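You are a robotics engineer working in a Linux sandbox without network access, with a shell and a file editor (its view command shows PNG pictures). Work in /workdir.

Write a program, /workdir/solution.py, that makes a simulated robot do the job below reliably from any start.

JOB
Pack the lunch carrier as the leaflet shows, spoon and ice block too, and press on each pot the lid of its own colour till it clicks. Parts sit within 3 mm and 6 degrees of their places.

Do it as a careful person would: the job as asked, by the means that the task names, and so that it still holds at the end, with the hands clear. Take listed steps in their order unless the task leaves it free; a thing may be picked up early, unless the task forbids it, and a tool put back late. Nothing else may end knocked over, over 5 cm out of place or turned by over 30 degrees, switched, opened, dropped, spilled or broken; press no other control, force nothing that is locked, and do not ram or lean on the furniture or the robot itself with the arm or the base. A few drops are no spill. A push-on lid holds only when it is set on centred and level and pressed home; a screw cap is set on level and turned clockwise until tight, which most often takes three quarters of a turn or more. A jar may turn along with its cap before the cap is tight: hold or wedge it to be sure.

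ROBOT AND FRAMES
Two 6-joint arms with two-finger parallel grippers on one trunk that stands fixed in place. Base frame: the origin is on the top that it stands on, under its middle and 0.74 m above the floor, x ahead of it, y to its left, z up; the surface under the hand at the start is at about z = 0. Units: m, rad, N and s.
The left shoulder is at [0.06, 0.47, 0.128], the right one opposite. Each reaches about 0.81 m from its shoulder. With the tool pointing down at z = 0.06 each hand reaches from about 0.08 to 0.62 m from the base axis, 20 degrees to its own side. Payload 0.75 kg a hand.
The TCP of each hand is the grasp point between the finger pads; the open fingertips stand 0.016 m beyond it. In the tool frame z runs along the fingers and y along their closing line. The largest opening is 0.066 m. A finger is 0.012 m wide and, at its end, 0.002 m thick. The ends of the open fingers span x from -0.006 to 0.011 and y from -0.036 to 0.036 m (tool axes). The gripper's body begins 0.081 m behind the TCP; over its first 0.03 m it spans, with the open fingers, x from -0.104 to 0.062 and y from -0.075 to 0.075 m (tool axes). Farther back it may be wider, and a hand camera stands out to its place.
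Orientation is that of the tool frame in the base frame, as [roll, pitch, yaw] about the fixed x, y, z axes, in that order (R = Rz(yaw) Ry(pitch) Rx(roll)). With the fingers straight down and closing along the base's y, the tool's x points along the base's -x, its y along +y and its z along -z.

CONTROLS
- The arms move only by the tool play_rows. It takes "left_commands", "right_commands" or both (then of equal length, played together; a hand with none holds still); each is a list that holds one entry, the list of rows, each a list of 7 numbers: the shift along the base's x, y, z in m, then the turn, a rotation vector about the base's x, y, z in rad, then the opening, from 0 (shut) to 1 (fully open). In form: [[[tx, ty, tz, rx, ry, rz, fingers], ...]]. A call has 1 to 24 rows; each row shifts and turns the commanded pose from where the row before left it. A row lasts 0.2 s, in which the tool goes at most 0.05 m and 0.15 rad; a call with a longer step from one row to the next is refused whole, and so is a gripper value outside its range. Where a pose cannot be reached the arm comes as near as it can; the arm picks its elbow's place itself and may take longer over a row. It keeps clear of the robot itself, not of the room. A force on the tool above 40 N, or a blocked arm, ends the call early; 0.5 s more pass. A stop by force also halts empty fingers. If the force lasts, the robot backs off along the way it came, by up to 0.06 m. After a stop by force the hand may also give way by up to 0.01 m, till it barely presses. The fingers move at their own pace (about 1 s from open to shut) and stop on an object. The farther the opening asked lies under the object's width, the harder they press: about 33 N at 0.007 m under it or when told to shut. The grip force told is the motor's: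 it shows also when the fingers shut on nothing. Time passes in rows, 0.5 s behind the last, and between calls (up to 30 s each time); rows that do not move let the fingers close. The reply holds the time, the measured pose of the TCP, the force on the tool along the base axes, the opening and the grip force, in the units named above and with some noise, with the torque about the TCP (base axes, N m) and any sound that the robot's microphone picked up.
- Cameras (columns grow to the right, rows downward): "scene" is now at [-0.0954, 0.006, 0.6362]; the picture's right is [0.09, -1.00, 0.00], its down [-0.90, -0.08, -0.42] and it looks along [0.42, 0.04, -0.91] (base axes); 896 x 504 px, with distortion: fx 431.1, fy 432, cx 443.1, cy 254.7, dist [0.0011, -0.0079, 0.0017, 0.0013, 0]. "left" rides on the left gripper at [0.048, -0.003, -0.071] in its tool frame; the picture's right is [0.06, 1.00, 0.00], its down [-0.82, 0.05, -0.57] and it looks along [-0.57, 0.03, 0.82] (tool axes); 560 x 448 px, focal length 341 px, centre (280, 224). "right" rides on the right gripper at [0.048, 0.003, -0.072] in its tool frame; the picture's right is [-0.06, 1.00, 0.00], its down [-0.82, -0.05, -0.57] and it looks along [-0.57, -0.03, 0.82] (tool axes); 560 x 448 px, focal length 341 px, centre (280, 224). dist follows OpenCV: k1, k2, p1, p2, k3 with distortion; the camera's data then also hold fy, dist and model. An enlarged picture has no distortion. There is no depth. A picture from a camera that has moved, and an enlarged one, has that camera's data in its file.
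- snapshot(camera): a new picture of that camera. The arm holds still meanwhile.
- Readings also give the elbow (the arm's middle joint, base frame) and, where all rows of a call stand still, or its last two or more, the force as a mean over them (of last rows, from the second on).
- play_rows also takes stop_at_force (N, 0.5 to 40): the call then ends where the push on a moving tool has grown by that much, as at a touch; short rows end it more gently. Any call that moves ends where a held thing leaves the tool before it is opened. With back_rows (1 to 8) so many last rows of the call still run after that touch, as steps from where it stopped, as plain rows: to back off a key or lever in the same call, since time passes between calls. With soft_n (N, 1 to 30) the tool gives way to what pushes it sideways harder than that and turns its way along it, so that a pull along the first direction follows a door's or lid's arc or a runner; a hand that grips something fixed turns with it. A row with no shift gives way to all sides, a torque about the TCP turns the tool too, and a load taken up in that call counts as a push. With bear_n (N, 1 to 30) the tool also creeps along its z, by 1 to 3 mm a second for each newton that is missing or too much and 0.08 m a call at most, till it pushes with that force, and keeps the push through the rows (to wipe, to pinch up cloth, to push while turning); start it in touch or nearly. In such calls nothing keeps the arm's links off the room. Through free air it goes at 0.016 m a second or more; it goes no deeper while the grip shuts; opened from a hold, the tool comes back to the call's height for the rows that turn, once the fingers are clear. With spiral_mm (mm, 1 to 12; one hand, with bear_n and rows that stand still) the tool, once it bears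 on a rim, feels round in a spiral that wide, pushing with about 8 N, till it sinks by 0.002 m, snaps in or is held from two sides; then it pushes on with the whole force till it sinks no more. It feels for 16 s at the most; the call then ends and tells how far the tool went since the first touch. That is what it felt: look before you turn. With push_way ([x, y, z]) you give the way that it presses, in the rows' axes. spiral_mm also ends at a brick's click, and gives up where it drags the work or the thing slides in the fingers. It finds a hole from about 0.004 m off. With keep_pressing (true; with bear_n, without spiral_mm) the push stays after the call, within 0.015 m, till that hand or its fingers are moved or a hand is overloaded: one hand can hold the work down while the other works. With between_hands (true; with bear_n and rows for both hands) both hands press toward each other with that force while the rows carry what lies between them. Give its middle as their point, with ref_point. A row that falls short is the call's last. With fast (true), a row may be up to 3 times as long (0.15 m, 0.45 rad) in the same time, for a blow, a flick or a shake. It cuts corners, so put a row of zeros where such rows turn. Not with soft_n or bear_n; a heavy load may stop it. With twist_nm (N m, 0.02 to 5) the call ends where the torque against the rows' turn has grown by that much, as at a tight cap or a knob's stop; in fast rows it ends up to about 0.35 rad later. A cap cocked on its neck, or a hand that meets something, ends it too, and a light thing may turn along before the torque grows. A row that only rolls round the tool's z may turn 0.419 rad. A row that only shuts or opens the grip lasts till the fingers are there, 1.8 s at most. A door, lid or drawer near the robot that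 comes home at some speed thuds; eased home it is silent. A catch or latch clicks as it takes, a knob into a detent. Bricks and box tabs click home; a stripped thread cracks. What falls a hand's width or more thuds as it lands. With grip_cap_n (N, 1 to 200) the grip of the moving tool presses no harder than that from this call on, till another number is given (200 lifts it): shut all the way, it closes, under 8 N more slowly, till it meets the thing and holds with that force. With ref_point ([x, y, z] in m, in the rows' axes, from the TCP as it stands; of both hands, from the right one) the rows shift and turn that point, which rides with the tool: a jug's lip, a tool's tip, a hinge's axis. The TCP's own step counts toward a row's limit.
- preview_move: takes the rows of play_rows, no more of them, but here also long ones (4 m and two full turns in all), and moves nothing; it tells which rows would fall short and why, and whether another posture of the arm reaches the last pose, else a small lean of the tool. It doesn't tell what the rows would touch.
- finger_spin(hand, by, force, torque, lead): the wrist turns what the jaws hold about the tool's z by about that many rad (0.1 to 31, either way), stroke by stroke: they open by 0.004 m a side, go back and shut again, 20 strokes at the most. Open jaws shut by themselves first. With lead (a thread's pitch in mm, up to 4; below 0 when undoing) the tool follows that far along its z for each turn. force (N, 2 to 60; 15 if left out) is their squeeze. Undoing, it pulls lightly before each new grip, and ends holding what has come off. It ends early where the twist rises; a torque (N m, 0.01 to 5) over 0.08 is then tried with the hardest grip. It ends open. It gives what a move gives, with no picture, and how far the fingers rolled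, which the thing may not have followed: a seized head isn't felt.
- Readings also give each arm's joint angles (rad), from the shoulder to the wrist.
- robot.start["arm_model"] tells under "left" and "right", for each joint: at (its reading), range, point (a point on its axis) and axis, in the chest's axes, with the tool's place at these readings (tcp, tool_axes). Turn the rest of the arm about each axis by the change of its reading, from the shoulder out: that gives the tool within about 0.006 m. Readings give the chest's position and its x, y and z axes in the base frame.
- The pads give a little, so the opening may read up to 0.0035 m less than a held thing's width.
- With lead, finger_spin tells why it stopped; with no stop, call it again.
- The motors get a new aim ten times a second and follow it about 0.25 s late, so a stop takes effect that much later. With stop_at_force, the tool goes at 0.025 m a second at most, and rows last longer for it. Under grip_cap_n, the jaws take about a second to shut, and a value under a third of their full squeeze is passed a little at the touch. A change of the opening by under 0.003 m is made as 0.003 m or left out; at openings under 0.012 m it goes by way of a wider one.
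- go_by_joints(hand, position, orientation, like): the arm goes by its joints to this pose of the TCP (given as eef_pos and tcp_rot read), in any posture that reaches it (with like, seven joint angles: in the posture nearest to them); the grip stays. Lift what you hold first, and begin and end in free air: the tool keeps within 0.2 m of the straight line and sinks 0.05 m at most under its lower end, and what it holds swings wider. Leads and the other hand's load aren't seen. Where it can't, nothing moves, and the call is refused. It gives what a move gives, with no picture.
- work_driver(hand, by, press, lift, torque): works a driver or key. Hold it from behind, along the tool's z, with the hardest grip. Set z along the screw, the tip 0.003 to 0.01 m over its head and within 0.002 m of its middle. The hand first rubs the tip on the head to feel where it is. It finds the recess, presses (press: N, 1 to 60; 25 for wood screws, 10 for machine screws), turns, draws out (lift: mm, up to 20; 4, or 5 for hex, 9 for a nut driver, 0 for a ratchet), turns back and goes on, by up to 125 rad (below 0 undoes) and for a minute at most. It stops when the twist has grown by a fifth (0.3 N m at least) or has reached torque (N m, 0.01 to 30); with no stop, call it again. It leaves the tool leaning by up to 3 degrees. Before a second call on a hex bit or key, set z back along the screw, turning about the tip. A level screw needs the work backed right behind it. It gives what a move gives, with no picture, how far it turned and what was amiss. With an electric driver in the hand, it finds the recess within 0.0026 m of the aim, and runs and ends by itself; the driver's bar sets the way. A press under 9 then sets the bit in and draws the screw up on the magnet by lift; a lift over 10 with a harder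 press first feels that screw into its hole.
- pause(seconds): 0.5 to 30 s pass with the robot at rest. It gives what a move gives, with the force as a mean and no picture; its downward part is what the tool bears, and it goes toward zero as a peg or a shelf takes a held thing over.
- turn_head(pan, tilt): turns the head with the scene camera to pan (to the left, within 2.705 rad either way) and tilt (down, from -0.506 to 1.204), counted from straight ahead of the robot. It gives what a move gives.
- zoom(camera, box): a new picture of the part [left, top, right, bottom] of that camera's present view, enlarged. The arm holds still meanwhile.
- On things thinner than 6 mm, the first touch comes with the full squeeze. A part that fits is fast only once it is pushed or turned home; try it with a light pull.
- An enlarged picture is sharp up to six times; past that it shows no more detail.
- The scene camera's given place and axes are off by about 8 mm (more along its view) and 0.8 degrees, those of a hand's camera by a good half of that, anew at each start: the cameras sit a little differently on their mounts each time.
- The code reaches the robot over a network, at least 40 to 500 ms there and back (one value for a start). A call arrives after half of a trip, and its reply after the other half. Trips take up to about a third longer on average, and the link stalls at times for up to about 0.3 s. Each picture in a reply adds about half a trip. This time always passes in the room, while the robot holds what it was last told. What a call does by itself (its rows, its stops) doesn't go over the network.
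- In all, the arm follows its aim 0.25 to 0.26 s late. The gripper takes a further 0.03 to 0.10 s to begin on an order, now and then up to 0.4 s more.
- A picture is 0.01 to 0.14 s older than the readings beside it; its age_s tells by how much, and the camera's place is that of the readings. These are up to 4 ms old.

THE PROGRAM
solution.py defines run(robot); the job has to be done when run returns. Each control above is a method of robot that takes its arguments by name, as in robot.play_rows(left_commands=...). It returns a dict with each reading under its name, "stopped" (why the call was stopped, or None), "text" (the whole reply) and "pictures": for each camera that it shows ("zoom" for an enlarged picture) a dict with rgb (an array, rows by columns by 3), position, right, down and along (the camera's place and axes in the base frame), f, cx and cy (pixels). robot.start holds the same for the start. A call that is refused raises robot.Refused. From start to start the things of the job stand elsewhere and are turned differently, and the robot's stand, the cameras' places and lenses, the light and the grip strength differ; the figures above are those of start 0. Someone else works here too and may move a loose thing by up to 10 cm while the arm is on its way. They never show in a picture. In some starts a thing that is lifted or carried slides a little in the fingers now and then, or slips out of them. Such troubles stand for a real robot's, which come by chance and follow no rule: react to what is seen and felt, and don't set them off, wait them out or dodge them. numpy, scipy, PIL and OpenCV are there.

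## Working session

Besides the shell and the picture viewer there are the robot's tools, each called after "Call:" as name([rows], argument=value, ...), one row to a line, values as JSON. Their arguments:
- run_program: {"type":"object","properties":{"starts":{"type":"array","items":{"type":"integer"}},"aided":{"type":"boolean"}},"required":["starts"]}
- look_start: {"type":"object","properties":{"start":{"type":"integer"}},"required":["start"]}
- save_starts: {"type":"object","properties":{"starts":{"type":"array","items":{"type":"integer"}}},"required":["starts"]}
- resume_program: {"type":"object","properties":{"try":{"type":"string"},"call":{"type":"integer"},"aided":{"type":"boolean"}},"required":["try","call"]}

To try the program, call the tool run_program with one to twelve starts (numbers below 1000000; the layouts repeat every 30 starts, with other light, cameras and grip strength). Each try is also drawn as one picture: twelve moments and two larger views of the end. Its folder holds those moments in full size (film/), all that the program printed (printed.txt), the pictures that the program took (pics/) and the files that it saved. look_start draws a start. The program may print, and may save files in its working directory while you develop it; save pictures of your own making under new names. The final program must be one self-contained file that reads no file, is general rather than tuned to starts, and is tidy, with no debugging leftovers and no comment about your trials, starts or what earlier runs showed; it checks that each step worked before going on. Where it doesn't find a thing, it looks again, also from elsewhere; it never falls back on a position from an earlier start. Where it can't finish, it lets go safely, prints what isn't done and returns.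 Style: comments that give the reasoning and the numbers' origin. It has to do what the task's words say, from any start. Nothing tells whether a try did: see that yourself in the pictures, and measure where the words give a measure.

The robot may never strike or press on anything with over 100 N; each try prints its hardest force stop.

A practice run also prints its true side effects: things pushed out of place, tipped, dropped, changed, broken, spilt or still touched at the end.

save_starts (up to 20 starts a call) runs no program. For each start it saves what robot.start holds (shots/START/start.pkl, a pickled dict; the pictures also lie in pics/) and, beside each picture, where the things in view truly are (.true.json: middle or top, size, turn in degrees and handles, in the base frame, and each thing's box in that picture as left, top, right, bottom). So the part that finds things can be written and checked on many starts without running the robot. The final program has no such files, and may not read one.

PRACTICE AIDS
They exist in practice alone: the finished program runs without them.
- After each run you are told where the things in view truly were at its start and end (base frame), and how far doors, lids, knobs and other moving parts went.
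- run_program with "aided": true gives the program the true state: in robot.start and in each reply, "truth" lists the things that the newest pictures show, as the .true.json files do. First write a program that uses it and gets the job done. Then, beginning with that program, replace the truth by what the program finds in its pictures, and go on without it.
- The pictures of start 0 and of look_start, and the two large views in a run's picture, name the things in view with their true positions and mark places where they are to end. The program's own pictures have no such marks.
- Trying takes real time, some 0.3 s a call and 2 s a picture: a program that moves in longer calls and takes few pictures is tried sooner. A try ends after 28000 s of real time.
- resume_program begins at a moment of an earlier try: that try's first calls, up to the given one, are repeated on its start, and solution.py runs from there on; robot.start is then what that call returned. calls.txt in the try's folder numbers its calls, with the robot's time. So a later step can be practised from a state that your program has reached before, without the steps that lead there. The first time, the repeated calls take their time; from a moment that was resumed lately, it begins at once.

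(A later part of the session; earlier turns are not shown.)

```bash
cd /workdir; cat src/p0_geom.py src/p1_shapes.py src/p2_vision.py
```

```text
"""Pack the lunch carrier as its leaflet shows: pots, their lids, the spoon and the ice block.

The arms' readings are off by millimetres and degrees, while a pot has about 1 mm of play in its
well. So everything is measured in pictures: outlines of known shapes are fitted to the edges seen.
The fits to the carrier and to the fingers also feed a Kalman filter that learns each arm's errors.
Units are m, rad and N. A pose is a 4 x 4 matrix, in the base frame unless its name says otherwise.
"""
from collections import namedtuple
from copy import copy
from itertools import product

import cv2
import numpy as np


class Trouble(Exception):
    """A step did not work out; it may be tried again after a fresh look."""


# ---------------------------------------------------------------- poses

def pose(R=np.eye(3), p=(0, 0, 0)):
    T = np.eye(4)
    T[:3, :3], T[:3, 3] = R, p
    return T


def inv(T):
    return pose(T[:3, :3].T, -T[:3, :3].T @ T[:3, 3])


def apply(T, points):
    return np.asarray(points) @ T[:3, :3].T + T[:3, 3]


def rx(a):
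    c, s = np.cos(a), np.sin(a)
    return np.array([[1, 0, 0], [0, c, -s], [0, s, c]])


def ry(a):
    c, s = np.cos(a), np.sin(a)
    return np.array([[c, 0, s], [0, 1, 0], [-s, 0, c]])


def rz(a):
    c, s = np.cos(a), np.sin(a)
    return np.array([[c, -s, 0], [s, c, 0], [0, 0, 1]])


def flat(x, y, yaw=0.0, z=0.0):
    """Pose of something that stands level."""
    return pose(rz(yaw), (x, y, z))


def raised(T, dz):
    return flat(0, 0, 0, dz) @ T


def yaw_of(T):
    return np.arctan2(T[1, 0], T[0, 0])


def lean_of(T):
    return np.arccos(np.clip(T[2, 2], -1, 1))


def wrap(a, period=2 * np.pi):
    return (a + period / 2) % period - period / 2


def rotvec(R):
    axis = np.array([R[2, 1] - R[1, 2], R[0, 2] - R[2, 0], R[1, 0] - R[0, 1]]) / 2
    sine, cosine = np.linalg.norm(axis), (np.trace(R) - 1) / 2
    if sine > 1e-6:
        return axis * np.arctan2(sine, cosine) / sine
    return axis if cosine > 0 else cv2.Rodrigues(R.copy())[0].ravel()


def twist(x):
    """Pose from a shift and a rotation vector."""
    return pose(cv2.Rodrigues(np.array(x[3:], float))[0], x[:3])


def untwist(T):
    return np.r_[T[:3, 3], rotvec(T[:3, :3])]


def spread(shift, turn):
    """Covariance of a twist from standard deviations (one for all axes, or one per axis)."""
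    return np.diag(np.r_[np.ones(3) * shift, np.ones(3) * turn] ** 2)


# ---------------------------------------------------------------- the arms' kinematics

# Link lengths and joint ranges are those of robot.start["arm_model"]. The six angles used here
# are waist, shoulder, elbow, forearm roll, wrist pitch and spin.
SIDE = {'left': 1, 'right': -1}
UPPER_ARM, ELBOW_BEND, FOREARM, WRIST_TO_TCP = np.hypot(0.3, 0.06), np.arctan2(0.06, 0.3), 0.3, 0.1997
JOINT_LOW = np.array([-3.05, -1.81, 0.2, -3.05, 0.0, -3.05])    # the elbow is straight at 0.2
JOINT_HIGH = np.array([3.05, 1.22, 3.10, 3.05, 2.19, 3.05])
TOOL_DOWN = np.diag([-1.0, 1.0, -1.0])
FINGERTIP = np.array([0.0035, 0.0, 0.0165])     # middle of the fingers' ends, tool frame
FULL_OPENING = 0.066
# Nominal camera poses in the tool frame; the true ones are learnt from the fingers' outlines.
HAND_CAMERA = {'left': twist([0.0476, -0.0028, -0.0713, -0.4902, -0.4619, 1.4595]),
               'right': twist([0.0474, 0.0028, -0.0718, -0.4692, -0.4980, 1.5745])}


def shoulder(hand):
    return np.array([0.06, 0.47 * SIDE[hand], 0.128])


def links(hand, q):
    """Elbow, wrist and tool pose at these joint angles."""
    waist = rz(q[0])
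    elbow = shoulder(hand) + waist @ ry(q[1] + ELBOW_BEND)[:, 2] * UPPER_ARM
    forearm = waist @ ry(q[1] + q[2])
    wrist = elbow + forearm[:, 2] * FOREARM
    R = forearm @ rz(q[3]) @ ry(q[4]) @ rz(q[5])
    return elbow, wrist, pose(R, wrist + R[:, 2] * WRIST_TO_TCP)


def forward(hand, q):
    return links(hand, q)[2]


def inverse(hand, T):
    """Joint angles, elbow up, for a tool pose; out of reach the elbow comes out straight."""
    d = T[:3, 3] - T[:3, 2] * WRIST_TO_TCP - shoulder(hand)
    span = np.linalg.norm(d)
    waist, slope = np.arctan2(d[1], d[0]), np.arctan2(np.hypot(d[0], d[1]), d[2])
    above = np.arccos(min(1, (UPPER_ARM ** 2 + span ** 2 - FOREARM ** 2) / (2 * UPPER_ARM * span)))
    below = np.arccos(min(1, (FOREARM ** 2 + span ** 2 - UPPER_ARM ** 2) / (2 * FOREARM * span)))
    lift = slope - above - ELBOW_BEND
    W = (rz(waist) @ ry(slope + below)).T @ T[:3, :3]
    return np.array([waist, lift, slope + below - lift, np.arctan2(W[1, 2], W[0, 2]),
                     np.arccos(np.clip(W[2, 2], -1, 1)), np.arctan2(W[2, 1], -W[2, 0])])


def tool_pose(position, heading, tilt=0.0):
    """Tool pointing down, its camera looking toward heading, the fingertips tilted that way."""
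    return pose(rz(heading) @ ry(-tilt) @ TOOL_DOWN, position)


def heading_of(T):
    return np.arctan2(-T[0, 1], T[1, 1])


# ---------------------------------------------------------------- shapes

# All sizes were measured by fitting these shapes to close-up pictures. A shape's origin is the
# middle of its underside. An outline is that of a convex set of points; its cue tells what changes
# across it, `seen` which of its points can be seen from where, and `solid` which solid it lies on.
# A faint one counts only where it is found.
Outline = namedtuple('Outline', 'points cue seen solid faint', defaults=(None, 0, False))
Box = namedtuple('Box', 'pose half')
Shape = namedtuple('Shape', 'outlines solids')


def box(hx, hy, z0, z1, x=0.0, y=0.0):
    return Box(flat(x, y, 0, (z0 + z1) / 2), np.array([hx, hy, (z1 - z0) / 2]))


def placed(T, solids):
    return [Box(T @ b.pose, b.half) for b in solids]


def ring(hx, hy, z, radius=0.0, x=0.0, y=0.0):
    """Points round a level rectangle with rounded corners."""
    arc = np.linspace(0, np.pi / 2, 5 if radius else 1)
    return np.array([[x + sx * (hx - radius) + radius * np.cos(a), y + sy * (hy - radius) + radius * np.sin(a), z]
                     for k, (sx, sy) in enumerate(((1, 1), (-1, 1), (-1, -1), (1, -1)))
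                     for a in arc + k * np.pi / 2])


def block(hx, hy, z0, z1, radius, top_edge, bottom_edge):
    """Points of a block with rounded corners and edges."""
    rings = []
    for a in np.linspace(0, np.pi / 2, 4):
        for edge, z in ((top_edge, z1 - top_edge * (1 - np.sin(a))), (bottom_edge, z0 + bottom_edge * (1 - np.sin(a)))):
            inset = edge * (1 - np.cos(a))
            rings.append(ring(hx - inset, hy - inset, z, max(radius - inset, 0)))
    return np.unique(np.vstack(rings), axis=0)


def through(points, eye, z, half):
    """Whether the rays from the eye to the points pass through a square at height z."""
    crossing = eye + (points - eye) * ((z - eye[2]) / (points[:, 2] - eye[2]))[:, None]
    return (np.abs(crossing[:, :2]) < half).all(axis=1)


def pot_shape():
    """A clear pot shows full colour only in the food, seen through its mouth, and in its band."""
    food, mouth, band = 0.0363, 0.0439, 0.02516
    outlines = [Outline(block(0.02374, 0.02374, 0.02, food, 0.005, 0.0046, 0.0046), 'colour',
                        lambda X, eye: through(X, eye, mouth, 0.0241) & (X[:, 2] > 0.03)),
                Outline(ring(0.0243, 0.0243, mouth, 0.0062), 'colour', lambda X, eye: through(X, eye, food - 0.003, 0.0234))]
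    for side in range(4):
        R = rz(side * np.pi / 2)
        face = np.array([[band, y, z] for y in (-band, band) for z in (0.01976, 0.0286)]) @ R.T
        outlines.append(Outline(face, 'colour', lambda X, eye, normal=R[:, 0]:
                                (eye - X) @ normal > 0.1 * np.linalg.norm(eye - X, axis=1), faint=True))
    return Shape(outlines, [box(0.025, 0.025, 0, 0.044)])


def finger_shape(width):
    """Both fingers as the hand's camera sees them, in the tool frame."""
    finger = np.array([[0.0145, 0.0153, -0.014], [0.0085, 0.0002, 0.0176],
                       [-0.0015, -0.0001, 0.0168], [-0.0129, 0.0031, -0.014]]) + [0, width / 2, 0]
    return Shape([Outline(finger * [1, side, 1], 'finger', lambda X, eye: X[:, 2] > -0.0139) for side in (1, -1)], [])


# The carrier's x runs to the right and its y upward in the leaflet's view from above.
PLATE_TOP, RIM_TOP = 0.0105, 0.0258
WELLS = [(-0.08, 0.061), (0.0, 0.061), (0.08, 0.061), (-0.08, -0.019), (0.0, -0.019), (0.08, -0.019)]
ICE_WELL = 5
SPOON_SEAT = flat(0.0195, -0.083, 0, 0.0185)    # handle's middle in the two cradles, bowl toward -x


def carrier_shape(filled=()):
    outlines = [Outline(block(0.125, 0.102, 0, PLATE_TOP, 0.018, 0.0022, 0.0022), 'plate')]
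    solids = [box(0.125, 0.102, 0, PLATE_TOP)]
    for k, (x, y) in enumerate(WELLS):
        hy = 0.017 if k == ICE_WELL else 0.03
        outlines.append(Outline(ring(0.03, hy, RIM_TOP, 0, x, y), 'rim', None, len(solids)))
        if k not in filled:
            # The foot of the chamfer shows as an edge only on walls that face the eye.
            def facing(X, eye, middle=np.array([x, y]), half=np.array([0.026, hy - 0.004])):
                outward = np.trunc((X[:, :2] - middle) / half * 1.001)
                return ((eye - X)[:, :2] * outward).sum(axis=1) < 0.7 * (eye - X)[:, 2]
            outlines.append(Outline(ring(0.026, hy - 0.004, 0.0234, 0, x, y), 'hole', facing, len(solids)))
        solids.append(box(0.03, hy, PLATE_TOP, RIM_TOP, x, y))
    cradles = [box(0.004, 0.012, PLATE_TOP, 0.027, -0.012, -0.083), box(0.0113, 0.012, PLATE_TOP, 0.027, 0.0593, -0.083)]
    return Shape(outlines, solids + cradles)


SHAPES = {
    'pot': pot_shape(),
    'lid': Shape([Outline(block(0.0279, 0.0279, 0, 0.0134, 0.0009, 0.0019, 0.0001), 'colour')],
                 [box(0.028, 0.028, 0, 0.0134)]),
    'ice block': Shape([Outline(block(0.0248, 0.012, 0, 0.0596, 0.0027, 0.0024, 0.0024), 'colour')],
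                       [box(0.025, 0.012, 0, 0.064)]),
    # The spoon's origin is under the middle of its handle; neck and bowl are white and lie toward -x.
    'spoon': Shape([Outline(block(0.045, 0.00705, 0, 0.012, 0.0037, 0.004, 0.004), 'colour')],
                   [box(0.045, 0.007, 0, 0.012), box(0.026, 0.012, 0, 0.012, -0.071)]),
}
SYMMETRY = {'pot': 4, 'lid': 4, 'ice block': 2, 'spoon': 1}
FACES = [np.eye(3), ry(np.pi / 2), ry(-np.pi / 2), rx(np.pi / 2), rx(-np.pi / 2), rx(np.pi)]


def upright(T):
    return lean_of(T) < np.pi / 4


def resting(kind, T):
    """A frame under the middle of a part at pose T, its z along the part's most nearly vertical
    axis, given in the part's frame; and the part's half sizes along its axes."""
    body, R = SHAPES[kind].solids[0], max(FACES, key=lambda R: T[2, :3] @ R[:, 2])
    half = np.abs(R.T) @ body.half
    return body.pose @ pose(R, -half[2] * R[:, 2]), half


def corners(shape):
    """Points on the upper and lower face of a shape's solids."""
    grid = np.array(list(product((-1, -0.5, 0, 0.5, 1), (-1, 0, 1), (-1, 1))))
    return np.vstack([apply(b.pose, grid * b.half) for b in shape.solids])


CORNERS = {kind: corners(shape) for kind, shape in SHAPES.items()}


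def heights(kind, T):
    return apply(T, CORNERS[kind])[:, 2]


# The leaflet is a 0.42 x 0.3 m board that leans back; its origin is the middle of its lower edge.
BOARD = pose(rx(np.radians(60.4)), (0, 0, 0.004))
LEAFLET = Shape([Outline(apply(BOARD, ring(0.21, 0.15, 0, 0, 0, 0.15)), 'plate', lambda X, eye: X[:, 2] < 0.08)],
                [Box(BOARD @ flat(0, 0.15, 0, -0.005), np.array([0.21, 0.15, 0.005])), box(0.21, 0.085, 0, 0.02, 0, 0.11)])
# Where its view from above shows the five pots, on the board, in the order of WELLS.
PLAN = [(0.1218, 0.0858), (0.1508, 0.0858), (0.1799, 0.0858), (0.1218, 0.0566), (0.1508, 0.0566)]

# Hue and the half-width of its range (degrees), wide enough for the cameras' colour casts.
HUES = {'red': (1, 10), 'orange': (26, 10), 'yellow': (51, 11), 'green': (98, 24),
        'purple': (276, 30), 'blue': (207, 18), 'pink': (343, 13)}
POT_COLOURS = ('red', 'orange', 'yellow', 'green', 'purple')


# ---------------------------------------------------------------- fitting shapes to pictures

class View:
    """A picture without distortion, and what in it is hidden by the robot."""

    def __init__(self, camera, picture, width=None):
        self.camera, self.f = camera, picture['f']
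        self.centre = np.array([picture['cx'], picture['cy']]) - 0.5
        rgb = picture['rgb']
        if 'dist' in picture:
            lens = np.array([[self.f, 0, picture['cx']], [0, picture['fy'], picture['cy']], [0, 0, 1]])
            ideal = lens.copy()
            ideal[1, 1] = self.f
            rgb = cv2.undistort(rgb, lens, np.array(picture['dist']), None, ideal)
        self.rgb = cv2.GaussianBlur(rgb.astype(np.float32), (0, 0), 0.7)
        self.size = np.array(rgb.shape[1::-1])
        U, _, V = np.linalg.svd(np.array([picture['right'], picture['down'], picture['along']]).T)
        self.read_pose, self.width = pose(U @ V, picture['position']), width
        # The robot is near black and without colour; shaded purple is as dark, but coloured.
        top = self.rgb.max(axis=2)
        robot = (top < 50) & (top - self.rgb.min(axis=2) < 14)
        self.hidden = cv2.dilate(cv2.morphologyEx(robot.astype(np.uint8), cv2.MORPH_OPEN, np.ones((5, 5))), np.ones((9, 9)))

    def hide_fingers(self, mount):
        """Lit fingers are not black enough to be told by that. They widen on out of the picture."""
        for finger in finger_shape(self.width).outlines:
            corners = self.pixels(apply(inv(mount), finger.points))
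            corners[[0, 3]] += 8 * (corners[[0, 3]] - corners[[1, 2]])
            cv2.fillConvexPoly(self.hidden, np.int32(corners), 1)
            cv2.polylines(self.hidden, [np.int32(corners)], True, 1, 9)

    def without(self, solids):
        """The same view with all lines of sight to these boxes (camera's frame) left out."""
        view = copy(self)
        view.hidden = self.hidden.copy()
        for solid in solids:
            points = apply(solid.pose, list(product((-1, 1), repeat=3)) * (solid.half + 0.0015))
            if points[:, 2].min() > 0.01:
                cv2.fillConvexPoly(view.hidden, cv2.convexHull(np.int32(self.pixels(points))), 1)
        return view

    def pixels(self, points):
        """Pixels of points given in the camera's frame."""
        return points[..., :2] / np.maximum(points[..., 2:], 1e-3) * self.f + self.centre

    def clear(self, pixels, border=4):
        """Whether these pixels lie in the picture and are not covered by the robot."""
        inside = ((pixels > border) & (pixels < self.size - 1 - border)).all(axis=-1)
        column, row = np.moveaxis(np.clip(pixels, 0, self.size - 1).astype(int), -1, 0)
        return inside & (self.hidden[row, column] == 0)

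    def sample(self, pixels, image=None):
        grid = np.float32(pixels).reshape(-1, pixels.shape[-2], 2)
        values = cv2.remap(self.rgb if image is None else image, grid, None, cv2.INTER_LINEAR, borderMode=cv2.BORDER_REPLICATE)
        return values.reshape(pixels.shape[:-1] + values.shape[2:])

    def on_plane(self, camera_pose, pixel, z):
        ray = camera_pose[:3, :3] @ np.r_[(pixel - self.centre) / self.f, 1]
        return camera_pose[:3, 3] + ray * (z - camera_pose[2, 3]) / min(ray[2], -1e-3)


def tint(rgb, colour):
    """Saturation where the hue is that of this colour; damped in the dark, where hue is noise."""
    hsv = cv2.cvtColor(rgb, cv2.COLOR_RGB2HSV)
    hue, width = HUES[colour]
    return hsv[..., 1] * hsv[..., 2] / (hsv[..., 2] + 12) * np.clip(3 - 2 * np.abs(wrap(hsv[..., 0] - hue, 360)) / width, 0, 1)


def greyness(rgb):
    """Near 0 on the carrier and the leaflet, below -0.25 on the wooden top."""
    return (rgb[..., 2] - rgb[..., 0]) / (rgb[..., 2] + rgb[..., 0] + 10)


def edge_offsets(view, pixels, normals, cue, reach):
    """How far along each outward normal the edge with this cue lies (pixels; nan where none)."""
    steps = np.arange(-reach - 3, reach + 4)
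    line = pixels[:, None] + steps[:, None] * normals[:, None]
    aside = normals[:, None, ::-1] * [-1, 1]
    rgb = (view.sample(line - aside) + view.sample(line) + view.sample(line + aside)) / 3
    usable = True
    if cue in HUES:
        # The tint tells which edge is meant, but it saturates early: the full colour locates it.
        level, least, plenty = tint(rgb, cue), 0.1, 0.3
        slope = np.linalg.norm(rgb[:, 3:-1] - rgb[:, 1:-3], axis=2)
        drop = level[:, 1:-5] - level[:, 5:-1]
    else:
        if cue == 'finger':
            level, least, plenty = -rgb.max(axis=2), 12, 40
            usable = level[:, :-6] > -100
        elif cue == 'plate':
            level, least, plenty = greyness(rgb), 0.033, 0.07
        else:
            level, least, plenty = np.log(rgb.mean(axis=2) + 5) * (1 if cue == 'rim' else -1), 0.035, 0.2
        slope = level[:, 1:-3] - level[:, 3:-1]
        drop = slope[:, 1:-1]
    if cue != 'finger':
        usable = view.clear(line[:, 3:-3], 0)
    peak = (slope[:, 1:-1] >= slope[:, :-2]) & (slope[:, 1:-1] >= slope[:, 2:]) & (drop > least) & usable
    merit = peak * np.minimum(drop, plenty) * np.exp(-(steps[3:-3] / reach) ** 2)
    rows, best = np.arange(len(pixels)), merit.argmax(axis=1)
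    before, at, after = slope[rows, best], slope[rows, best + 1], slope[rows, best + 2]
    offsets = best - reach + 0.5 * (before - after) / np.minimum(before - 2 * at + after, -1e-6)
    return np.where(merit[rows, best] > 0, offsets, np.nan)


def silhouette(view, points, spacing):
    """Evenly spaced points (camera frame) on the outline of a convex set, and outward normals."""
    ahead, behind = points[points[:, 2] > 0.02], points[points[:, 2] <= 0.02][:, None]
    cut = behind + (ahead - behind) * (0.02 - behind[..., 2:]) / (ahead - behind)[..., 2:]
    points = np.vstack([ahead, cut.reshape(-1, 3)])
    if len(points) < 3:
        return np.zeros((0, 3)), np.zeros((0, 2))
    hull = points[cv2.convexHull(np.float32(view.pixels(points)), returnPoints=False)[:, 0]]
    following = np.roll(hull, -1, axis=0)
    sides = view.pixels(following) - view.pixels(hull)
    lengths = np.linalg.norm(sides, axis=1) + 1e-9
    ends = np.cumsum(lengths)
    run = np.arange(spacing / 2, ends[-1], spacing)
    k = np.searchsorted(ends, run)
    left = ends[k] - run
    keep = (lengths[k] < 12) | ((left > 3) & (lengths[k] - left > 3))      # blur rounds sharp corners
    k, t = k[keep], (1 - left / lengths[k])[keep]
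    t = t * hull[k, 2] / (t * hull[k, 2] + (1 - t) * following[k, 2])      # evenly spaced in the picture
    return hull[k] + (following - hull)[k] * t[:, None], sides[k, ::-1] * [1, -1] / lengths[k, None]


def blocked(points, solid):
    """Whether a box lies between the camera and these points (all in the camera's frame)."""
    eye, rays = inv(solid.pose)[:3, 3], points @ solid.pose[:3, :3] + 1e-9
    a, b = (-solid.half - 0.001 - eye) / rays, (solid.half + 0.001 - eye) / rays
    enter, leave = np.minimum(a, b).max(axis=1), np.maximum(a, b).min(axis=1)
    return (enter < leave) & (leave > 0) & (enter < 1 - 0.003 / points[:, 2])


# A member is a shape of some colour at a pose within the group that is fitted as one.
Member = namedtuple('Member', 'shape colour pose', defaults=(None, np.eye(4)))
# pose: group in the camera's frame. share and count: of the outline points that should be seen,
# those found. info and pull: what the edges say about a twist of the pose, as normal equations.
Fit = namedtuple('Fit', 'pose share count info pull')
NO_FIT = Fit(np.eye(4), 0.0, 0, np.zeros((6, 6)), np.zeros(6))


def visible_outline(view, members, M, blockers):
    """Points (group's frame), normals, cues and faintness of all that should be seen of a group at pose M."""
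    found, solids = [], []
    for member in members:
        T = M @ member.pose
        back = inv(T)
        for outline in member.shape.outlines:
            points, normals = silhouette(view, apply(T, outline.points), 3 if outline.cue == 'colour' else 5)
            keep = view.clear(view.pixels(points)) | (outline.cue == 'finger')
            if outline.seen:
                keep[keep] = outline.seen(apply(back, points[keep]), back[:3, 3])
            cue = member.colour if outline.cue == 'colour' else outline.cue
            labels = (np.full(keep.sum(), label) for label in (cue, outline.faint, len(solids) + outline.solid))
            found.append((points[keep], normals[keep], *labels))
        solids += placed(T, member.shape.solids)
    points, normals, cues, faint, owners = (np.concatenate(column) for column in zip(*found))
    keep = np.ones(len(points), bool)
    for k, solid in enumerate(solids + blockers):
        keep &= (owners == k) | ~blocked(points, solid)
    return apply(inv(M), points[keep]), normals[keep], cues[keep], faint[keep]


def edge_jacobian(view, M, points, normals):
    """Pixels that each outline point moves along its normal per unit twist of the pose."""
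    seen = apply(M, points)
    way = np.c_[normals, -(normals * seen[:, :2]).sum(axis=1) / seen[:, 2]] * view.f / seen[:, 2:] @ M[:3, :3]
    return np.c_[way, np.cross(points, way)]


def fit(view, members, expected, doubt, blockers=(), start=None):
    """Pose of a group from its edges, given where it is expected and the covariance of that.
    The search along the normals begins as wide as the doubt demands and then narrows."""
    M, stiffness, reach = expected if start is None else start, np.linalg.inv(doubt), None
    for _ in range(12):
        points, normals, cues, faint = visible_outline(view, members, M, list(blockers))
        if len(points) < 8:
            return NO_FIT
        J = edge_jacobian(view, M, points, normals)
        last = reach == 3
        reach = int(np.clip(2 * np.sqrt(((J @ doubt) * J).sum(axis=1).mean()), 4, 45) if reach is None else max(3, reach * 0.65))
        pixels, offsets = view.pixels(apply(M, points)), np.zeros(len(points))
        for cue in set(cues):
            offsets[cues == cue] = edge_offsets(view, pixels[cues == cue], normals[cues == cue], cue, reach)
        found = np.isfinite(offsets)
        due = (found | ~faint).sum()
        targets = (pixels + offsets[:, None] * normals)[found]
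        points, normals, cues = points[found], normals[found], cues[found]
        # An edge is good to about half a pixel plus 0.15 mm of shape error, and as neighbouring
        # points share their errors, many count for no more than about fifty.
        noise = 0.5 + 0.00015 * view.f / apply(M, points)[:, 2]
        for scale in (reach / 2, reach / 4, reach / 6):
            misses = ((targets - view.pixels(apply(M, points))) * normals).sum(axis=1)
            J = edge_jacobian(view, M, points, normals)
            weights = 1 / (np.maximum(noise, scale) ** 2 + misses ** 2) / (1 + due / 50)
            info, pull = J.T * weights @ J, J.T * weights @ misses
            step = np.linalg.solve(info + stiffness, pull - stiffness @ untwist(inv(expected) @ M))
            M = M @ twist(step)
        if last:
            break
    # A coloured part's shaded side fades into its shadow; but little else could pass for its edge.
    count = int((np.abs(misses - J @ step) < np.where(np.isin(cues, list(HUES)), 2.0, 1.2) * noise).sum())
    return Fit(M, count / max(due, 1), count, info, pull - info @ step)


def best_fit(view, members, expected, doubt, blockers=(), tries=1, enough=0.8):
    """As fit, but if little is found, begun anew from poses scattered as the doubt allows."""
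    scatter = np.random.default_rng(0).multivariate_normal(np.zeros(6), doubt, tries)
    best = fit(view, members, expected, doubt, blockers)
    for shift in scatter[1:]:
        if best.share >= enough:
            break
        other = fit(view, members, expected, doubt, blockers, expected @ twist(shift))
        best = max(best, other, key=lambda f: f.count * f.share)
    return best
```

```bash
cd /workdir; cat src/p3_belief.py src/p4_find.py src/p5_plan.py
```

```text
# ---------------------------------------------------------------- what is known of the robot's errors

class Calibration:
    """Kalman filter over the errors of both arms and all cameras, and the carrier's pose.

    An arm's error is six joint offsets and a shift of its foot; they explain what its camera sees
    to about 0.3 mm. The rest is a small twist of the tool that fades as the arm moves on.
    """
    SIZE = 21
    JOINTS, FOOT, MOUNT, LOCAL = slice(0, 6), slice(6, 9), slice(9, 15), slice(15, 21)
    SCENE, CARRIER = slice(42, 48), slice(48, 51)
    LOCAL_DOUBT = spread(0.0007, 0.004)

    def __init__(self):
        arm = np.r_[[0.03] * 6, [0.003] * 3, [0.004] * 3, [0.008] * 3, np.sqrt(np.diag(self.LOCAL_DOUBT))]
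        self.x = np.zeros(51)
        self.P = np.diag(np.r_[arm, arm, [0.006, 0.006, 0.01], [0.012] * 3, [0.02] * 3] ** 2)

    def indices(self, hand):
        return np.arange(self.SIZE) + (0 if hand == 'left' else self.SIZE)

    def true_tool(self, hand, q, x=None):
        """Where the tool truly is when its joints read q."""
        errors = (self.x if x is None else x)[self.indices(hand)]
        return pose(p=errors[self.FOOT]) @ forward(hand, q + errors[self.JOINTS]) @ twist(errors[self.LOCAL])

    def joints_for(self, hand, T):
        """What the joints must read for the tool truly to be at T."""
        errors = self.x[self.indices(hand)]
        return inverse(hand, pose(p=-errors[self.FOOT]) @ T @ inv(twist(errors[self.LOCAL]))) - errors[self.JOINTS]

    def mount(self, hand, x=None):
        return HAND_CAMERA[hand] @ twist((self.x if x is None else x)[self.indices(hand)][self.MOUNT])

    def camera(self, view, x=None):
        if view.camera == 'scene':
            return view.read_pose @ twist((self.x if x is None else x)[self.SCENE])
        q = inverse(view.camera, view.read_pose @ inv(HAND_CAMERA[view.camera]))
        return self.true_tool(view.camera, q, x) @ self.mount(view.camera, x)

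    def carrier(self, x=None):
        return flat(*(self.x if x is None else x)[self.CARRIER])

    def reset_carrier(self, T, doubt):
        self.x[self.CARRIER] = T[0, 3], T[1, 3], yaw_of(T)
        self.P[self.CARRIER, :] = self.P[:, self.CARRIER] = 0
        self.loosen_carrier(doubt)

    def loosen_carrier(self, doubt):
        self.P[self.CARRIER, self.CARRIER] += np.diag([doubt, doubt, doubt / 0.15]) ** 2

    def moved(self, hand, before, after):
        """The local error fades over some 0.15 m or 1 rad."""
        change = untwist(inv(before) @ after)
        kept = np.exp(-np.linalg.norm(change[:3]) / 0.15 - np.linalg.norm(change[3:]) - 0.02)
        local = self.indices(hand)[self.LOCAL]
        self.x[local] *= kept
        self.P[local, :] *= kept
        self.P[:, local] *= kept
        self.P[np.ix_(local, local)] += (1 - kept ** 2) * self.LOCAL_DOUBT

    def jacobian(self, relation, x):
        back = inv(relation(x))
        return np.array([untwist(back @ relation(x + 1e-6 * unit)) for unit in np.eye(len(x))]).T / 1e-6

    def expect(self, relation):
        """Pose and covariance of relation(x): some group's pose in some camera's frame."""
        J = self.jacobian(relation, self.x)
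        return relation(self.x), J @ self.P @ J.T + spread(0.0003, 0.002)

    def learn(self, relation, found, free=0.0):
        """Iterated update from a fit. `free` is the covariance of the group's own pose, where that
        is not part of the state. No fit is trusted beyond 0.2 mm and 2 mrad."""
        soften = np.linalg.inv(np.eye(6) + found.info @ (spread(0.0002, 0.002) + free))
        info, pull, x = soften @ found.info, soften @ found.pull, self.x
        for _ in range(3):
            J = self.jacobian(relation, x)
            gain = self.P @ J.T @ np.linalg.inv(np.eye(6) + info @ J @ self.P @ J.T)
            x = self.x + gain @ (pull - info @ (untwist(inv(found.pose) @ relation(x)) + J @ (self.x - x)))
        P = self.P - gain @ info @ J @ self.P
        self.x, self.P = x, (P + P.T) / 2


# ---------------------------------------------------------------- finding things without a guess

def on_table(x, y):
    """Whether a place is on the top and within either arm's reach."""
    return -0.09 < x < 0.72 and abs(y) < 0.66


def blobs(view, colour):
    """Convex hulls of the patches of this colour."""
    level, least = tint(view.rgb, colour), 0.25
    if colour in ('red', 'orange', 'yellow'):
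        # The wood is orange too, only paler; how pale depends on the light and the camera.
        wood = tint(view.rgb[::4, ::4].copy(), 'orange')
        wood = np.percentile(wood[wood > 0.3], 40) if (wood > 0.3).mean() > 0.1 else 0.52
        least = {'red': 0.5, 'orange': wood + 0.4 * (0.9 - wood), 'yellow': wood + 0.1}[colour]
    _, labels, stats, _ = cv2.connectedComponentsWithStats(cv2.morphologyEx(np.uint8(level > least), cv2.MORPH_OPEN, np.ones((3, 3))))
    hulls = []
    for label in np.flatnonzero(stats[:, cv2.CC_STAT_AREA] > 50)[1:]:
        mask = labels == label
        if colour in POT_COLOURS:
            # A pot's clear wall is tinted too: keep what is about as strong as the core, or overexposed.
            mask &= (level > np.percentile(level[mask], 75) - 0.08) | (view.rgb[..., 0] > 248)
        mask = cv2.morphologyEx(np.uint8(mask), cv2.MORPH_OPEN, np.ones((3, 3)))
        # These thresholds lie about a pixel inside the blurred edge.
        contours = cv2.findContours(cv2.dilate(mask, np.ones((3, 3))), cv2.RETR_EXTERNAL, cv2.CHAIN_APPROX_SIMPLE)[0]
        hulls += [np.float32(cv2.convexHull(c)[:, 0]) for c in contours if cv2.contourArea(c) > 60]
    return hulls


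def middle_of(polygon):
    moments = cv2.moments(polygon)
    return np.array([moments['m10'], moments['m01']]) / max(moments['m00'], 1e-9)


def patch(view, M, kind):
    """The coloured patch of a part at pose M (camera frame); a pot's is the food seen through its mouth."""
    hulls = [cv2.convexHull(np.float32(view.pixels(apply(M, outline.points)))) for outline in SHAPES[kind].outlines[:2]]
    area, common = cv2.intersectConvexConvex(hulls[0], hulls[-1]) if kind == 'pot' else (0, None)
    return common if area > 10 else hulls[0]


def overlap(a, b):
    """Intersection over union of two convex polygons."""
    common = cv2.intersectConvexConvex(a, b)[0]
    return common / (cv2.contourArea(a) + cv2.contourArea(b) - common)


def guess_pose(view, camera, kind, blob, floor=0.0):
    """How well, at best, an upright part of this kind covers a blob, and its pose then."""
    height = floor + 1.5 * SHAPES[kind].solids[0].half[2]
    spot = view.on_plane(camera, middle_of(blob), height)
    best = 0.0, None
    if not on_table(*spot[:2]):
        return best
    for yaw in np.radians(np.arange(0, 90 if SYMMETRY[kind] == 4 else 180, 5)):
        T = flat(spot[0], spot[1], yaw, floor)
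        T = pose(p=spot - view.on_plane(camera, middle_of(patch(view, inv(camera) @ T, kind)), height)) @ T
        score = overlap(patch(view, inv(camera) @ T, kind), blob)
        if score > best[0]:
            best = score, T
    return best


def bowl_shows(view, M):
    """How much greyer it is where a spoon at pose M has its bowl than beyond its other end."""
    pixels = view.pixels(apply(M, [[[side * x, 0, 0.007] for x in np.linspace(0.052, 0.092, 9)] for side in (-1, 1)]))
    grey = np.where(view.clear(pixels), greyness(view.sample(pixels)), np.nan)
    return np.nanmean(grey[0]) - np.nanmean(grey[1]) if np.isfinite(grey).any(axis=1).all() else 0.0


def rectangle_search(view, camera, frames, half, rim):
    """Best level shift of any of these frames that puts a pale rectangle amid wood; rim tells how
    far to look beyond its left and right, lower and upper side."""
    pale = np.float32((greyness(view.rgb) > -0.16) & (view.rgb.min(axis=2) > 70))
    wood = np.float32((greyness(view.rgb) < -0.2) & (view.hidden == 0))
    inside = np.array([[x, y, 0] for x in np.linspace(-0.94, 0.94, 9) * half[0] for y in np.linspace(-0.92, 0.92, 7) * half[1]])
    outside = np.array([[side * (half[0] + rim[0]), y, 0] for side in (-1, 1) for y in np.linspace(-0.9, 0.9, 7) * half[1]] +
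                       [[x, side * (half[1] + gap), 0] for side, gap in ((-1, rim[1]), (1, rim[2])) if gap
                        for x in np.linspace(-0.9, 0.9, 9) * half[0]])
    shifts = np.array([[x, y, 0] for x in np.arange(0.08, 0.66, 0.01) for y in np.arange(-0.34, 0.345, 0.01)])

    def scores(frame):
        return sum(view.sample(view.pixels(apply(inv(camera), shifts[:, None] + apply(frame, points))), image).mean(axis=1)
                   for points, image in ((inside, pale), (outside, wood)))
    table = np.array([scores(frame) for frame in frames])
    k, shift = np.unravel_index(table.argmax(), table.shape)
    return k, shifts[shift]


# ---------------------------------------------------------------- choosing grasps and ways

CARRY_HEIGHT = 0.09     # underside of what is carried: well over the ice block in its well, at 0.075
RELEASE_GAP = 0.014     # how much wider than a part the fingers open
# How high the fingertips take an upright part: clear of the top and of a well's rim.
GRIP_HEIGHT = {'pot': 0.022, 'lid': 0.004, 'ice block': 0.038, 'spoon': 0.003}
# Tilting the tool about its closing line keeps the part level and gains up to 0.1 m of reach.
TILTS = np.radians([0, 8, -8, 15, -15, 22, -22, 29, 38])

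Grasp = namedtuple('Grasp', 'hand tool width')      # tool: the tool's pose in the part's frame
Move = namedtuple('Move', 'cost grasp target')      # target: where the part is to go
NO_MOVE = Move(np.inf, None, None)


def opening_for(width):
    return min(FULL_OPENING, width + RELEASE_GAP)


def grasp_of(kind, T, hand, quarter, tilt, slide=0.0):
    """A grasp from above on a part that lies as at T; None if the pads would not meet two of its sides."""
    frame, half = resting(kind, T)
    height = (GRIP_HEIGHT[kind] if upright(T) else max(0.003, half[2] - 0.004)) + 0.004 * abs(tilt)
    tool = frame @ tool_pose((slide, 0, height), quarter * np.pi / 2, tilt) @ pose(p=-FINGERTIP)
    width = 2 * half[1 - quarter % 2]
    return Grasp(hand, tool, width) if width < 0.06 and abs(tool[2, 1]) < 0.5 else None


def backed_off(tool, kind, T, gap, aside=0.0):
    """From a grasp on a part at T, back along the fingers till their tips are `gap` over its top."""
    back = (heights(kind, T).max() + gap - apply(tool, FINGERTIP)[2]) / max(-tool[2, 2], 0.7)
    return tool @ pose(p=(aside, 0, -back))


def look_pose(tool, kind, T):
    """Where the camera has a part in the middle of its free view, and some of its surroundings."""
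    return backed_off(tool, kind, T, 0.045, 0.015)


def finger_points(opening):
    """Corners of the fingers' cross-sections (z, x from, x to, thickness), tool frame."""
    sections = ((0.0165, -0.003, 0.009, 0.002), (0.006, -0.006, 0.011, 0.006), (-0.004, -0.01, 0.013, 0.011),
                (-0.014, -0.013, 0.015, 0.016), (-0.026, -0.018, 0.017, 0.021), (-0.04, -0.023, 0.02, 0.028),
                (-0.06, -0.026, 0.026, 0.038))
    return np.array([[x, side * (opening / 2 + y), z] for z, x0, x1, thick in sections
                     for x in (x0, x1) for y in (0, thick) for side in (-1, 1)])


# Within the bounds that the task gives, the gripper's body is a cross: the fingers' rail, a bracket
# on one side of it and the camera on the other. The wrist follows.
BODY_POINTS = np.array([*product((-0.036, 0, 0.036), np.linspace(-0.078, 0.078, 7), (-0.075, -0.12)),
                        *product((-0.106, -0.07), (-0.03, 0, 0.03), (-0.081, -0.135)),
                        *product((0.04, 0.066), (-0.016, 0.016), (-0.063, -0.095)),
                        *product((-0.04, 0.04), (-0.04, 0.04), (-0.165,))])
# The robot's own feet and the mast of its head, which leans back. Round things: x, y, radius, top.
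ROBOT_ROUND = [(0, 0, 0.055, 0.05)] + [(0.06, y, r, z) for y in (-0.47, 0.47) for r, z in ((0.1, 0.02), (0.06, 0.17))]
ROBOT_SOLIDS = placed(pose(ry(-0.3)), [box(0.033, 0.033, 0, 0.6)]) + [box(0.08, 0.05, 0, 0.08, -0.06, y) for y in (-0.47, 0.47)]


class Obstacles:
    """The robot's own parts and some boxes, for asking how far points are from them."""

    def __init__(self, solids):
        solids = ROBOT_SOLIDS + solids
        self.R = np.array([b.pose[:3, :3] for b in solids])
        self.middles, self.halves = np.array([b.pose[:3, 3] for b in solids]), np.array([b.half for b in solids])
        self.round = np.array(ROBOT_ROUND)

    def distance(self, points):
        beyond = np.abs((points - self.middles[:, None]) @ self.R) - self.halves[:, None]
        boxes = np.linalg.norm(np.maximum(beyond, 0), axis=2) + np.minimum(beyond.max(axis=2), 0)
        radial = np.linalg.norm(points[:, :2] - self.round[:, None, :2], axis=2) - self.round[:, 2:3]
        return min(boxes.min(), np.maximum(radial, points[:, 2] - self.round[:, 3:]).min())


def shortfall(value, fine, least):
    """A cost: 0 down to a fine value, 1 at the least that will do, and steep from there on."""
    x = max(0.0, (fine - value) / (fine - least))
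    return x * x + 20 * max(0.0, x - 1)


def strain(q):
    """Cost of a posture. Near full stretch the arm does not settle; near a straight wrist the
    forearm would have to whirl."""
    margins = np.minimum(q - JOINT_LOW, JOINT_HIGH - q)
    if margins.min() < 0.04 or margins[2] < 0.15 or abs(q[3]) > 1.4:
        return np.inf
    return (shortfall(margins[2], 0.65, 0.25) + shortfall(q[4], 0.6, 0.3) +
            shortfall(margins[[1, 4, 5]].min(), 0.25, 0.08))


def crowding(hand, q, tool, opening, obstacles):
    """Cost of the room that is left round the fingers, the gripper's body and the forearm."""
    elbow, wrist, _ = links(hand, q)
    body = apply(tool, BODY_POINTS)
    arm = np.linspace(wrist, elbow, 6)[:-1]
    return (shortfall(obstacles.distance(apply(tool, finger_points(opening))), 0.012, 0.002) +
            shortfall(min(obstacles.distance(body), body[:, 2].min()), 0.025, 0.008) +
            shortfall(obstacles.distance(arm), 0.07, 0.045))


def holding_cost(calibration, kind, T, grasp, obstacles):
    """Cost of taking or leaving a part at pose T with this grasp."""
    tool = T @ grasp.tool
    poses = [tool, look_pose(tool, kind, T), raised(tool, max(0.02, CARRY_HEIGHT - heights(kind, T).min()))]
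    joints = [calibration.joints_for(grasp.hand, p) for p in poses]
    cost = max(strain(q) for q in joints) + 0.04 * abs(joints[0][5])
    if np.isfinite(cost):
        cost += max(crowding(grasp.hand, q, p, opening_for(grasp.width), obstacles) for q, p in zip(joints, poses))
    return cost


def hands_near(T):
    return [hand for hand in SIDE if np.linalg.norm(T[:3, 3] - shoulder(hand)) < 0.75]


def grasp_options(calibration, kind, T, obstacles):
    """The cheapest grasp on a part at pose T, with its cost, in each class of grasps. Those of one
    class differ only by the part's symmetry. The spoon can also be taken off its handle's middle."""
    options, classes = {}, 4 // SYMMETRY[kind] if upright(T) else 4
    for hand, quarter, tilt, slide in product(hands_near(T), range(4), TILTS, (0, -0.014, 0.014) if kind == 'spoon' else (0,)):
        grasp, key = grasp_of(kind, T, hand, quarter, tilt, slide), (hand, quarter % classes, tilt, slide)
        if grasp:
            cost = holding_cost(calibration, kind, T, grasp, obstacles) + (tilt / 0.5) ** 2 + 10 * abs(slide)
            if cost < options.get(key, (np.inf,))[0]:
                options[key] = cost, grasp
    return options


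def best_move(at_source, at_target, target):
    """The cheapest grasp that serves at both ends."""
    moves = [Move(cost + at_target[key][0], grasp, target @ at_target[key][1].tool @ inv(grasp.tool))
             for key, (cost, grasp) in at_source.items() if key in at_target]
    return min(moves, key=lambda move: move.cost, default=NO_MOVE)


def free_spots(kind, T, obstacles, hands, most):
    """Poses on the bare top, with 25 mm of room round it, for a part that lies as at T; first those
    that these hands reach best, at 0.4 m from their shoulders."""
    def stretch(place):
        return max(abs(np.linalg.norm(shoulder(hand)[:2] - place) - 0.4) for hand in hands) + 0.2 * abs(place[0] - 0.25)
    spots, lying = [], inv(resting(kind, T)[0])
    for x, y in sorted(product(np.arange(0.0, 0.52, 0.03), np.arange(-0.54, 0.55, 0.03)), key=stretch):
        for yaw in np.arange(0, 2 * np.pi / (SYMMETRY[kind] if upright(T) else 1) - 0.01, np.pi / 6):
            if obstacles.distance(apply(flat(x, y, yaw) @ lying, CORNERS[kind])) > 0.025:
                spots.append(flat(x, y, yaw) @ lying)
        if len(spots) >= most:
            break
    return spots


def righting_grasps(calibration, kind, T, obstacles):
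    """Ways to turn a tumbled part up: taken with the tool tilted one way, it is put down with the
    tool tilted the other. A quarter turn rights what lies on its side. What lies upside down gets
    110 degrees: a flat thing then settles right side up, a pot on its side.
    In each move the target is only the new attitude."""
    turn, moves = np.radians(110 if T[2, 2] < -0.7 else 90), []
    for hand, quarter, way, share in product(hands_near(T), range(4), (-1, 1), (0.35, 0.42, 0.5, 0.58)):
        grasp = grasp_of(kind, T, hand, quarter, way * share * turn)
        if grasp:
            turned = tool_pose((0, 0, 0), 0, way * (share - 1) * turn) @ inv(grasp.tool)
            if lean_of(turned) < lean_of(T) - 0.6 * turn:
                moves.append(Move(holding_cost(calibration, kind, T, grasp, obstacles) + 20 * (share - 0.5) ** 2, grasp, turned))
    return sorted(moves, key=lambda move: move.cost)


def put_aside(calibration, kind, grasp, attitude, obstacles):
    """The best move to some free spot for a part that is held so and is to come down in this attitude."""
    middle = apply(attitude, SHAPES[kind].solids[0].pose[:3, 3])
    landed = pose(p=-np.r_[middle[:2], heights(kind, attitude).min()]) @ attitude
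    places = {tuple(spot[:2, 3]) for spot in free_spots(kind, np.eye(4), obstacles, [grasp.hand], 120)}
    targets = [flat(x, y, yaw) @ landed for x, y in places for yaw in np.arange(0, 2 * np.pi, np.pi / 6)]
    moves = [Move(holding_cost(calibration, kind, T, grasp, obstacles) +
                  shortfall(obstacles.distance(apply(T, CORNERS[kind])), 0.06, 0.02), grasp, T) for T in targets]
    return min(moves, key=lambda move: move.cost, default=NO_MOVE)


def plan_move(calibration, kind, source, target, obstacles):
    """The next move for a part: to its target or, if it lies tumbled, to right it. If no one grasp
    serves well for that, to a spot on the top where it can be taken anew, mostly by the other hand."""
    at_source = grasp_options(calibration, kind, source, obstacles)
    at_target = grasp_options(calibration, kind, target, obstacles) if upright(source) else at_source
    if upright(source):
        best = best_move(at_source, at_target, target)
    else:
        best = NO_MOVE
        for move in righting_grasps(calibration, kind, source, obstacles)[:4]:
            if move.cost < best.cost:
                aside = put_aside(calibration, kind, move.grasp, move.target, obstacles)
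                best = min(best, aside._replace(cost=aside.cost + move.cost), key=lambda move: move.cost)
    total, detour = best.cost, 2.0      # what a second pick and place is worth in cost
    if total > detour and at_source and at_target:
        hands = [min(options.values(), key=lambda option: option[0])[1].hand for options in (at_source, at_target)]
        for spot in free_spots(kind, source, obstacles, hands, 90):
            at_spot = grasp_options(calibration, kind, spot, obstacles)
            first = best_move(at_source, at_spot, spot)
            if first.cost + detour < total:
                onward = ([best_move(at_spot, at_target, target)] if upright(source) else
                          righting_grasps(calibration, kind, spot, obstacles)) + [NO_MOVE]
                if first.cost + onward[0].cost + detour < total:
                    total, best = first.cost + onward[0].cost + detour, first
    if total > 14:
        raise Trouble(f'no arm has room to move the {kind}')
    return best


def straight(a, b, step=0.03):
    """Poses on the straight way from a to b, without a."""
    turn = rotvec(b[:3, :3] @ a[:3, :3].T)
    count = 1 + int(max(np.linalg.norm(b[:3, 3] - a[:3, 3]) / step, np.linalg.norm(turn) / 0.12))
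    return [pose(cv2.Rodrigues(turn * t)[0] @ a[:3, :3], a[:3, 3] + (b[:3, 3] - a[:3, 3]) * t)
            for t in np.linspace(0, 1, count + 1)[1:]]


def sweep(calibration, hand, a, b, obstacles, opening, load=None):
    """Poses on a way from a to b that swings round the shoulder and turns the tool the way its spin
    joint allows. If need be the way bulges inward or upward. load: points of what is held, tool frame."""
    ends = []
    for T in (a, b):
        x, y, z = T[:3, 3] - shoulder(hand)
        bearing, heading = np.arctan2(y, x), heading_of(T)
        spin = calibration.joints_for(hand, T)[5]
        rest = rotvec(rz(-heading) @ T[:3, :3] @ TOOL_DOWN)
        ends.append(np.r_[bearing, np.hypot(x, y), z, wrap(heading - bearing + spin) - spin, rest])
    change = ends[1] - ends[0]
    count = 2 + int(max(np.linalg.norm([change[0] * 0.55, change[1], change[2]]) / 0.035, abs(change[0] + change[3]) / 0.13))
    best = np.inf, None
    for inward, upward in product((0, 0.04, 0.1, 0.18), (0, 0.06)):
        way, cost = [], inward + 3 * upward
        for t in np.linspace(0, 1, count + 1)[1:]:
            bearing, radius, z, heading, *rest = ends[0] + change * t
            bulge = min(1.0, 1.5 * np.sin(np.pi * t))
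            radius, z = radius - min(inward * bulge, max(0, radius - 0.25)), z + upward * bulge
            way.append(pose(rz(bearing + heading) @ cv2.Rodrigues(np.array(rest))[0] @ TOOL_DOWN,
                            shoulder(hand) + (radius * np.cos(bearing), radius * np.sin(bearing), z)))
        for T in way[:-1]:
            q = calibration.joints_for(hand, T)
            cost += (0.3 * min(strain(q), 300) + crowding(hand, q, T, opening, obstacles)) / 3
            if load is not None:
                cost += shortfall(obstacles.distance(apply(T, load)), 0.025, 0.014) / 3
        if cost < best[0]:
            best = cost, way
        if best[0] < 0.05 + inward:
            break
    return best[1]
```

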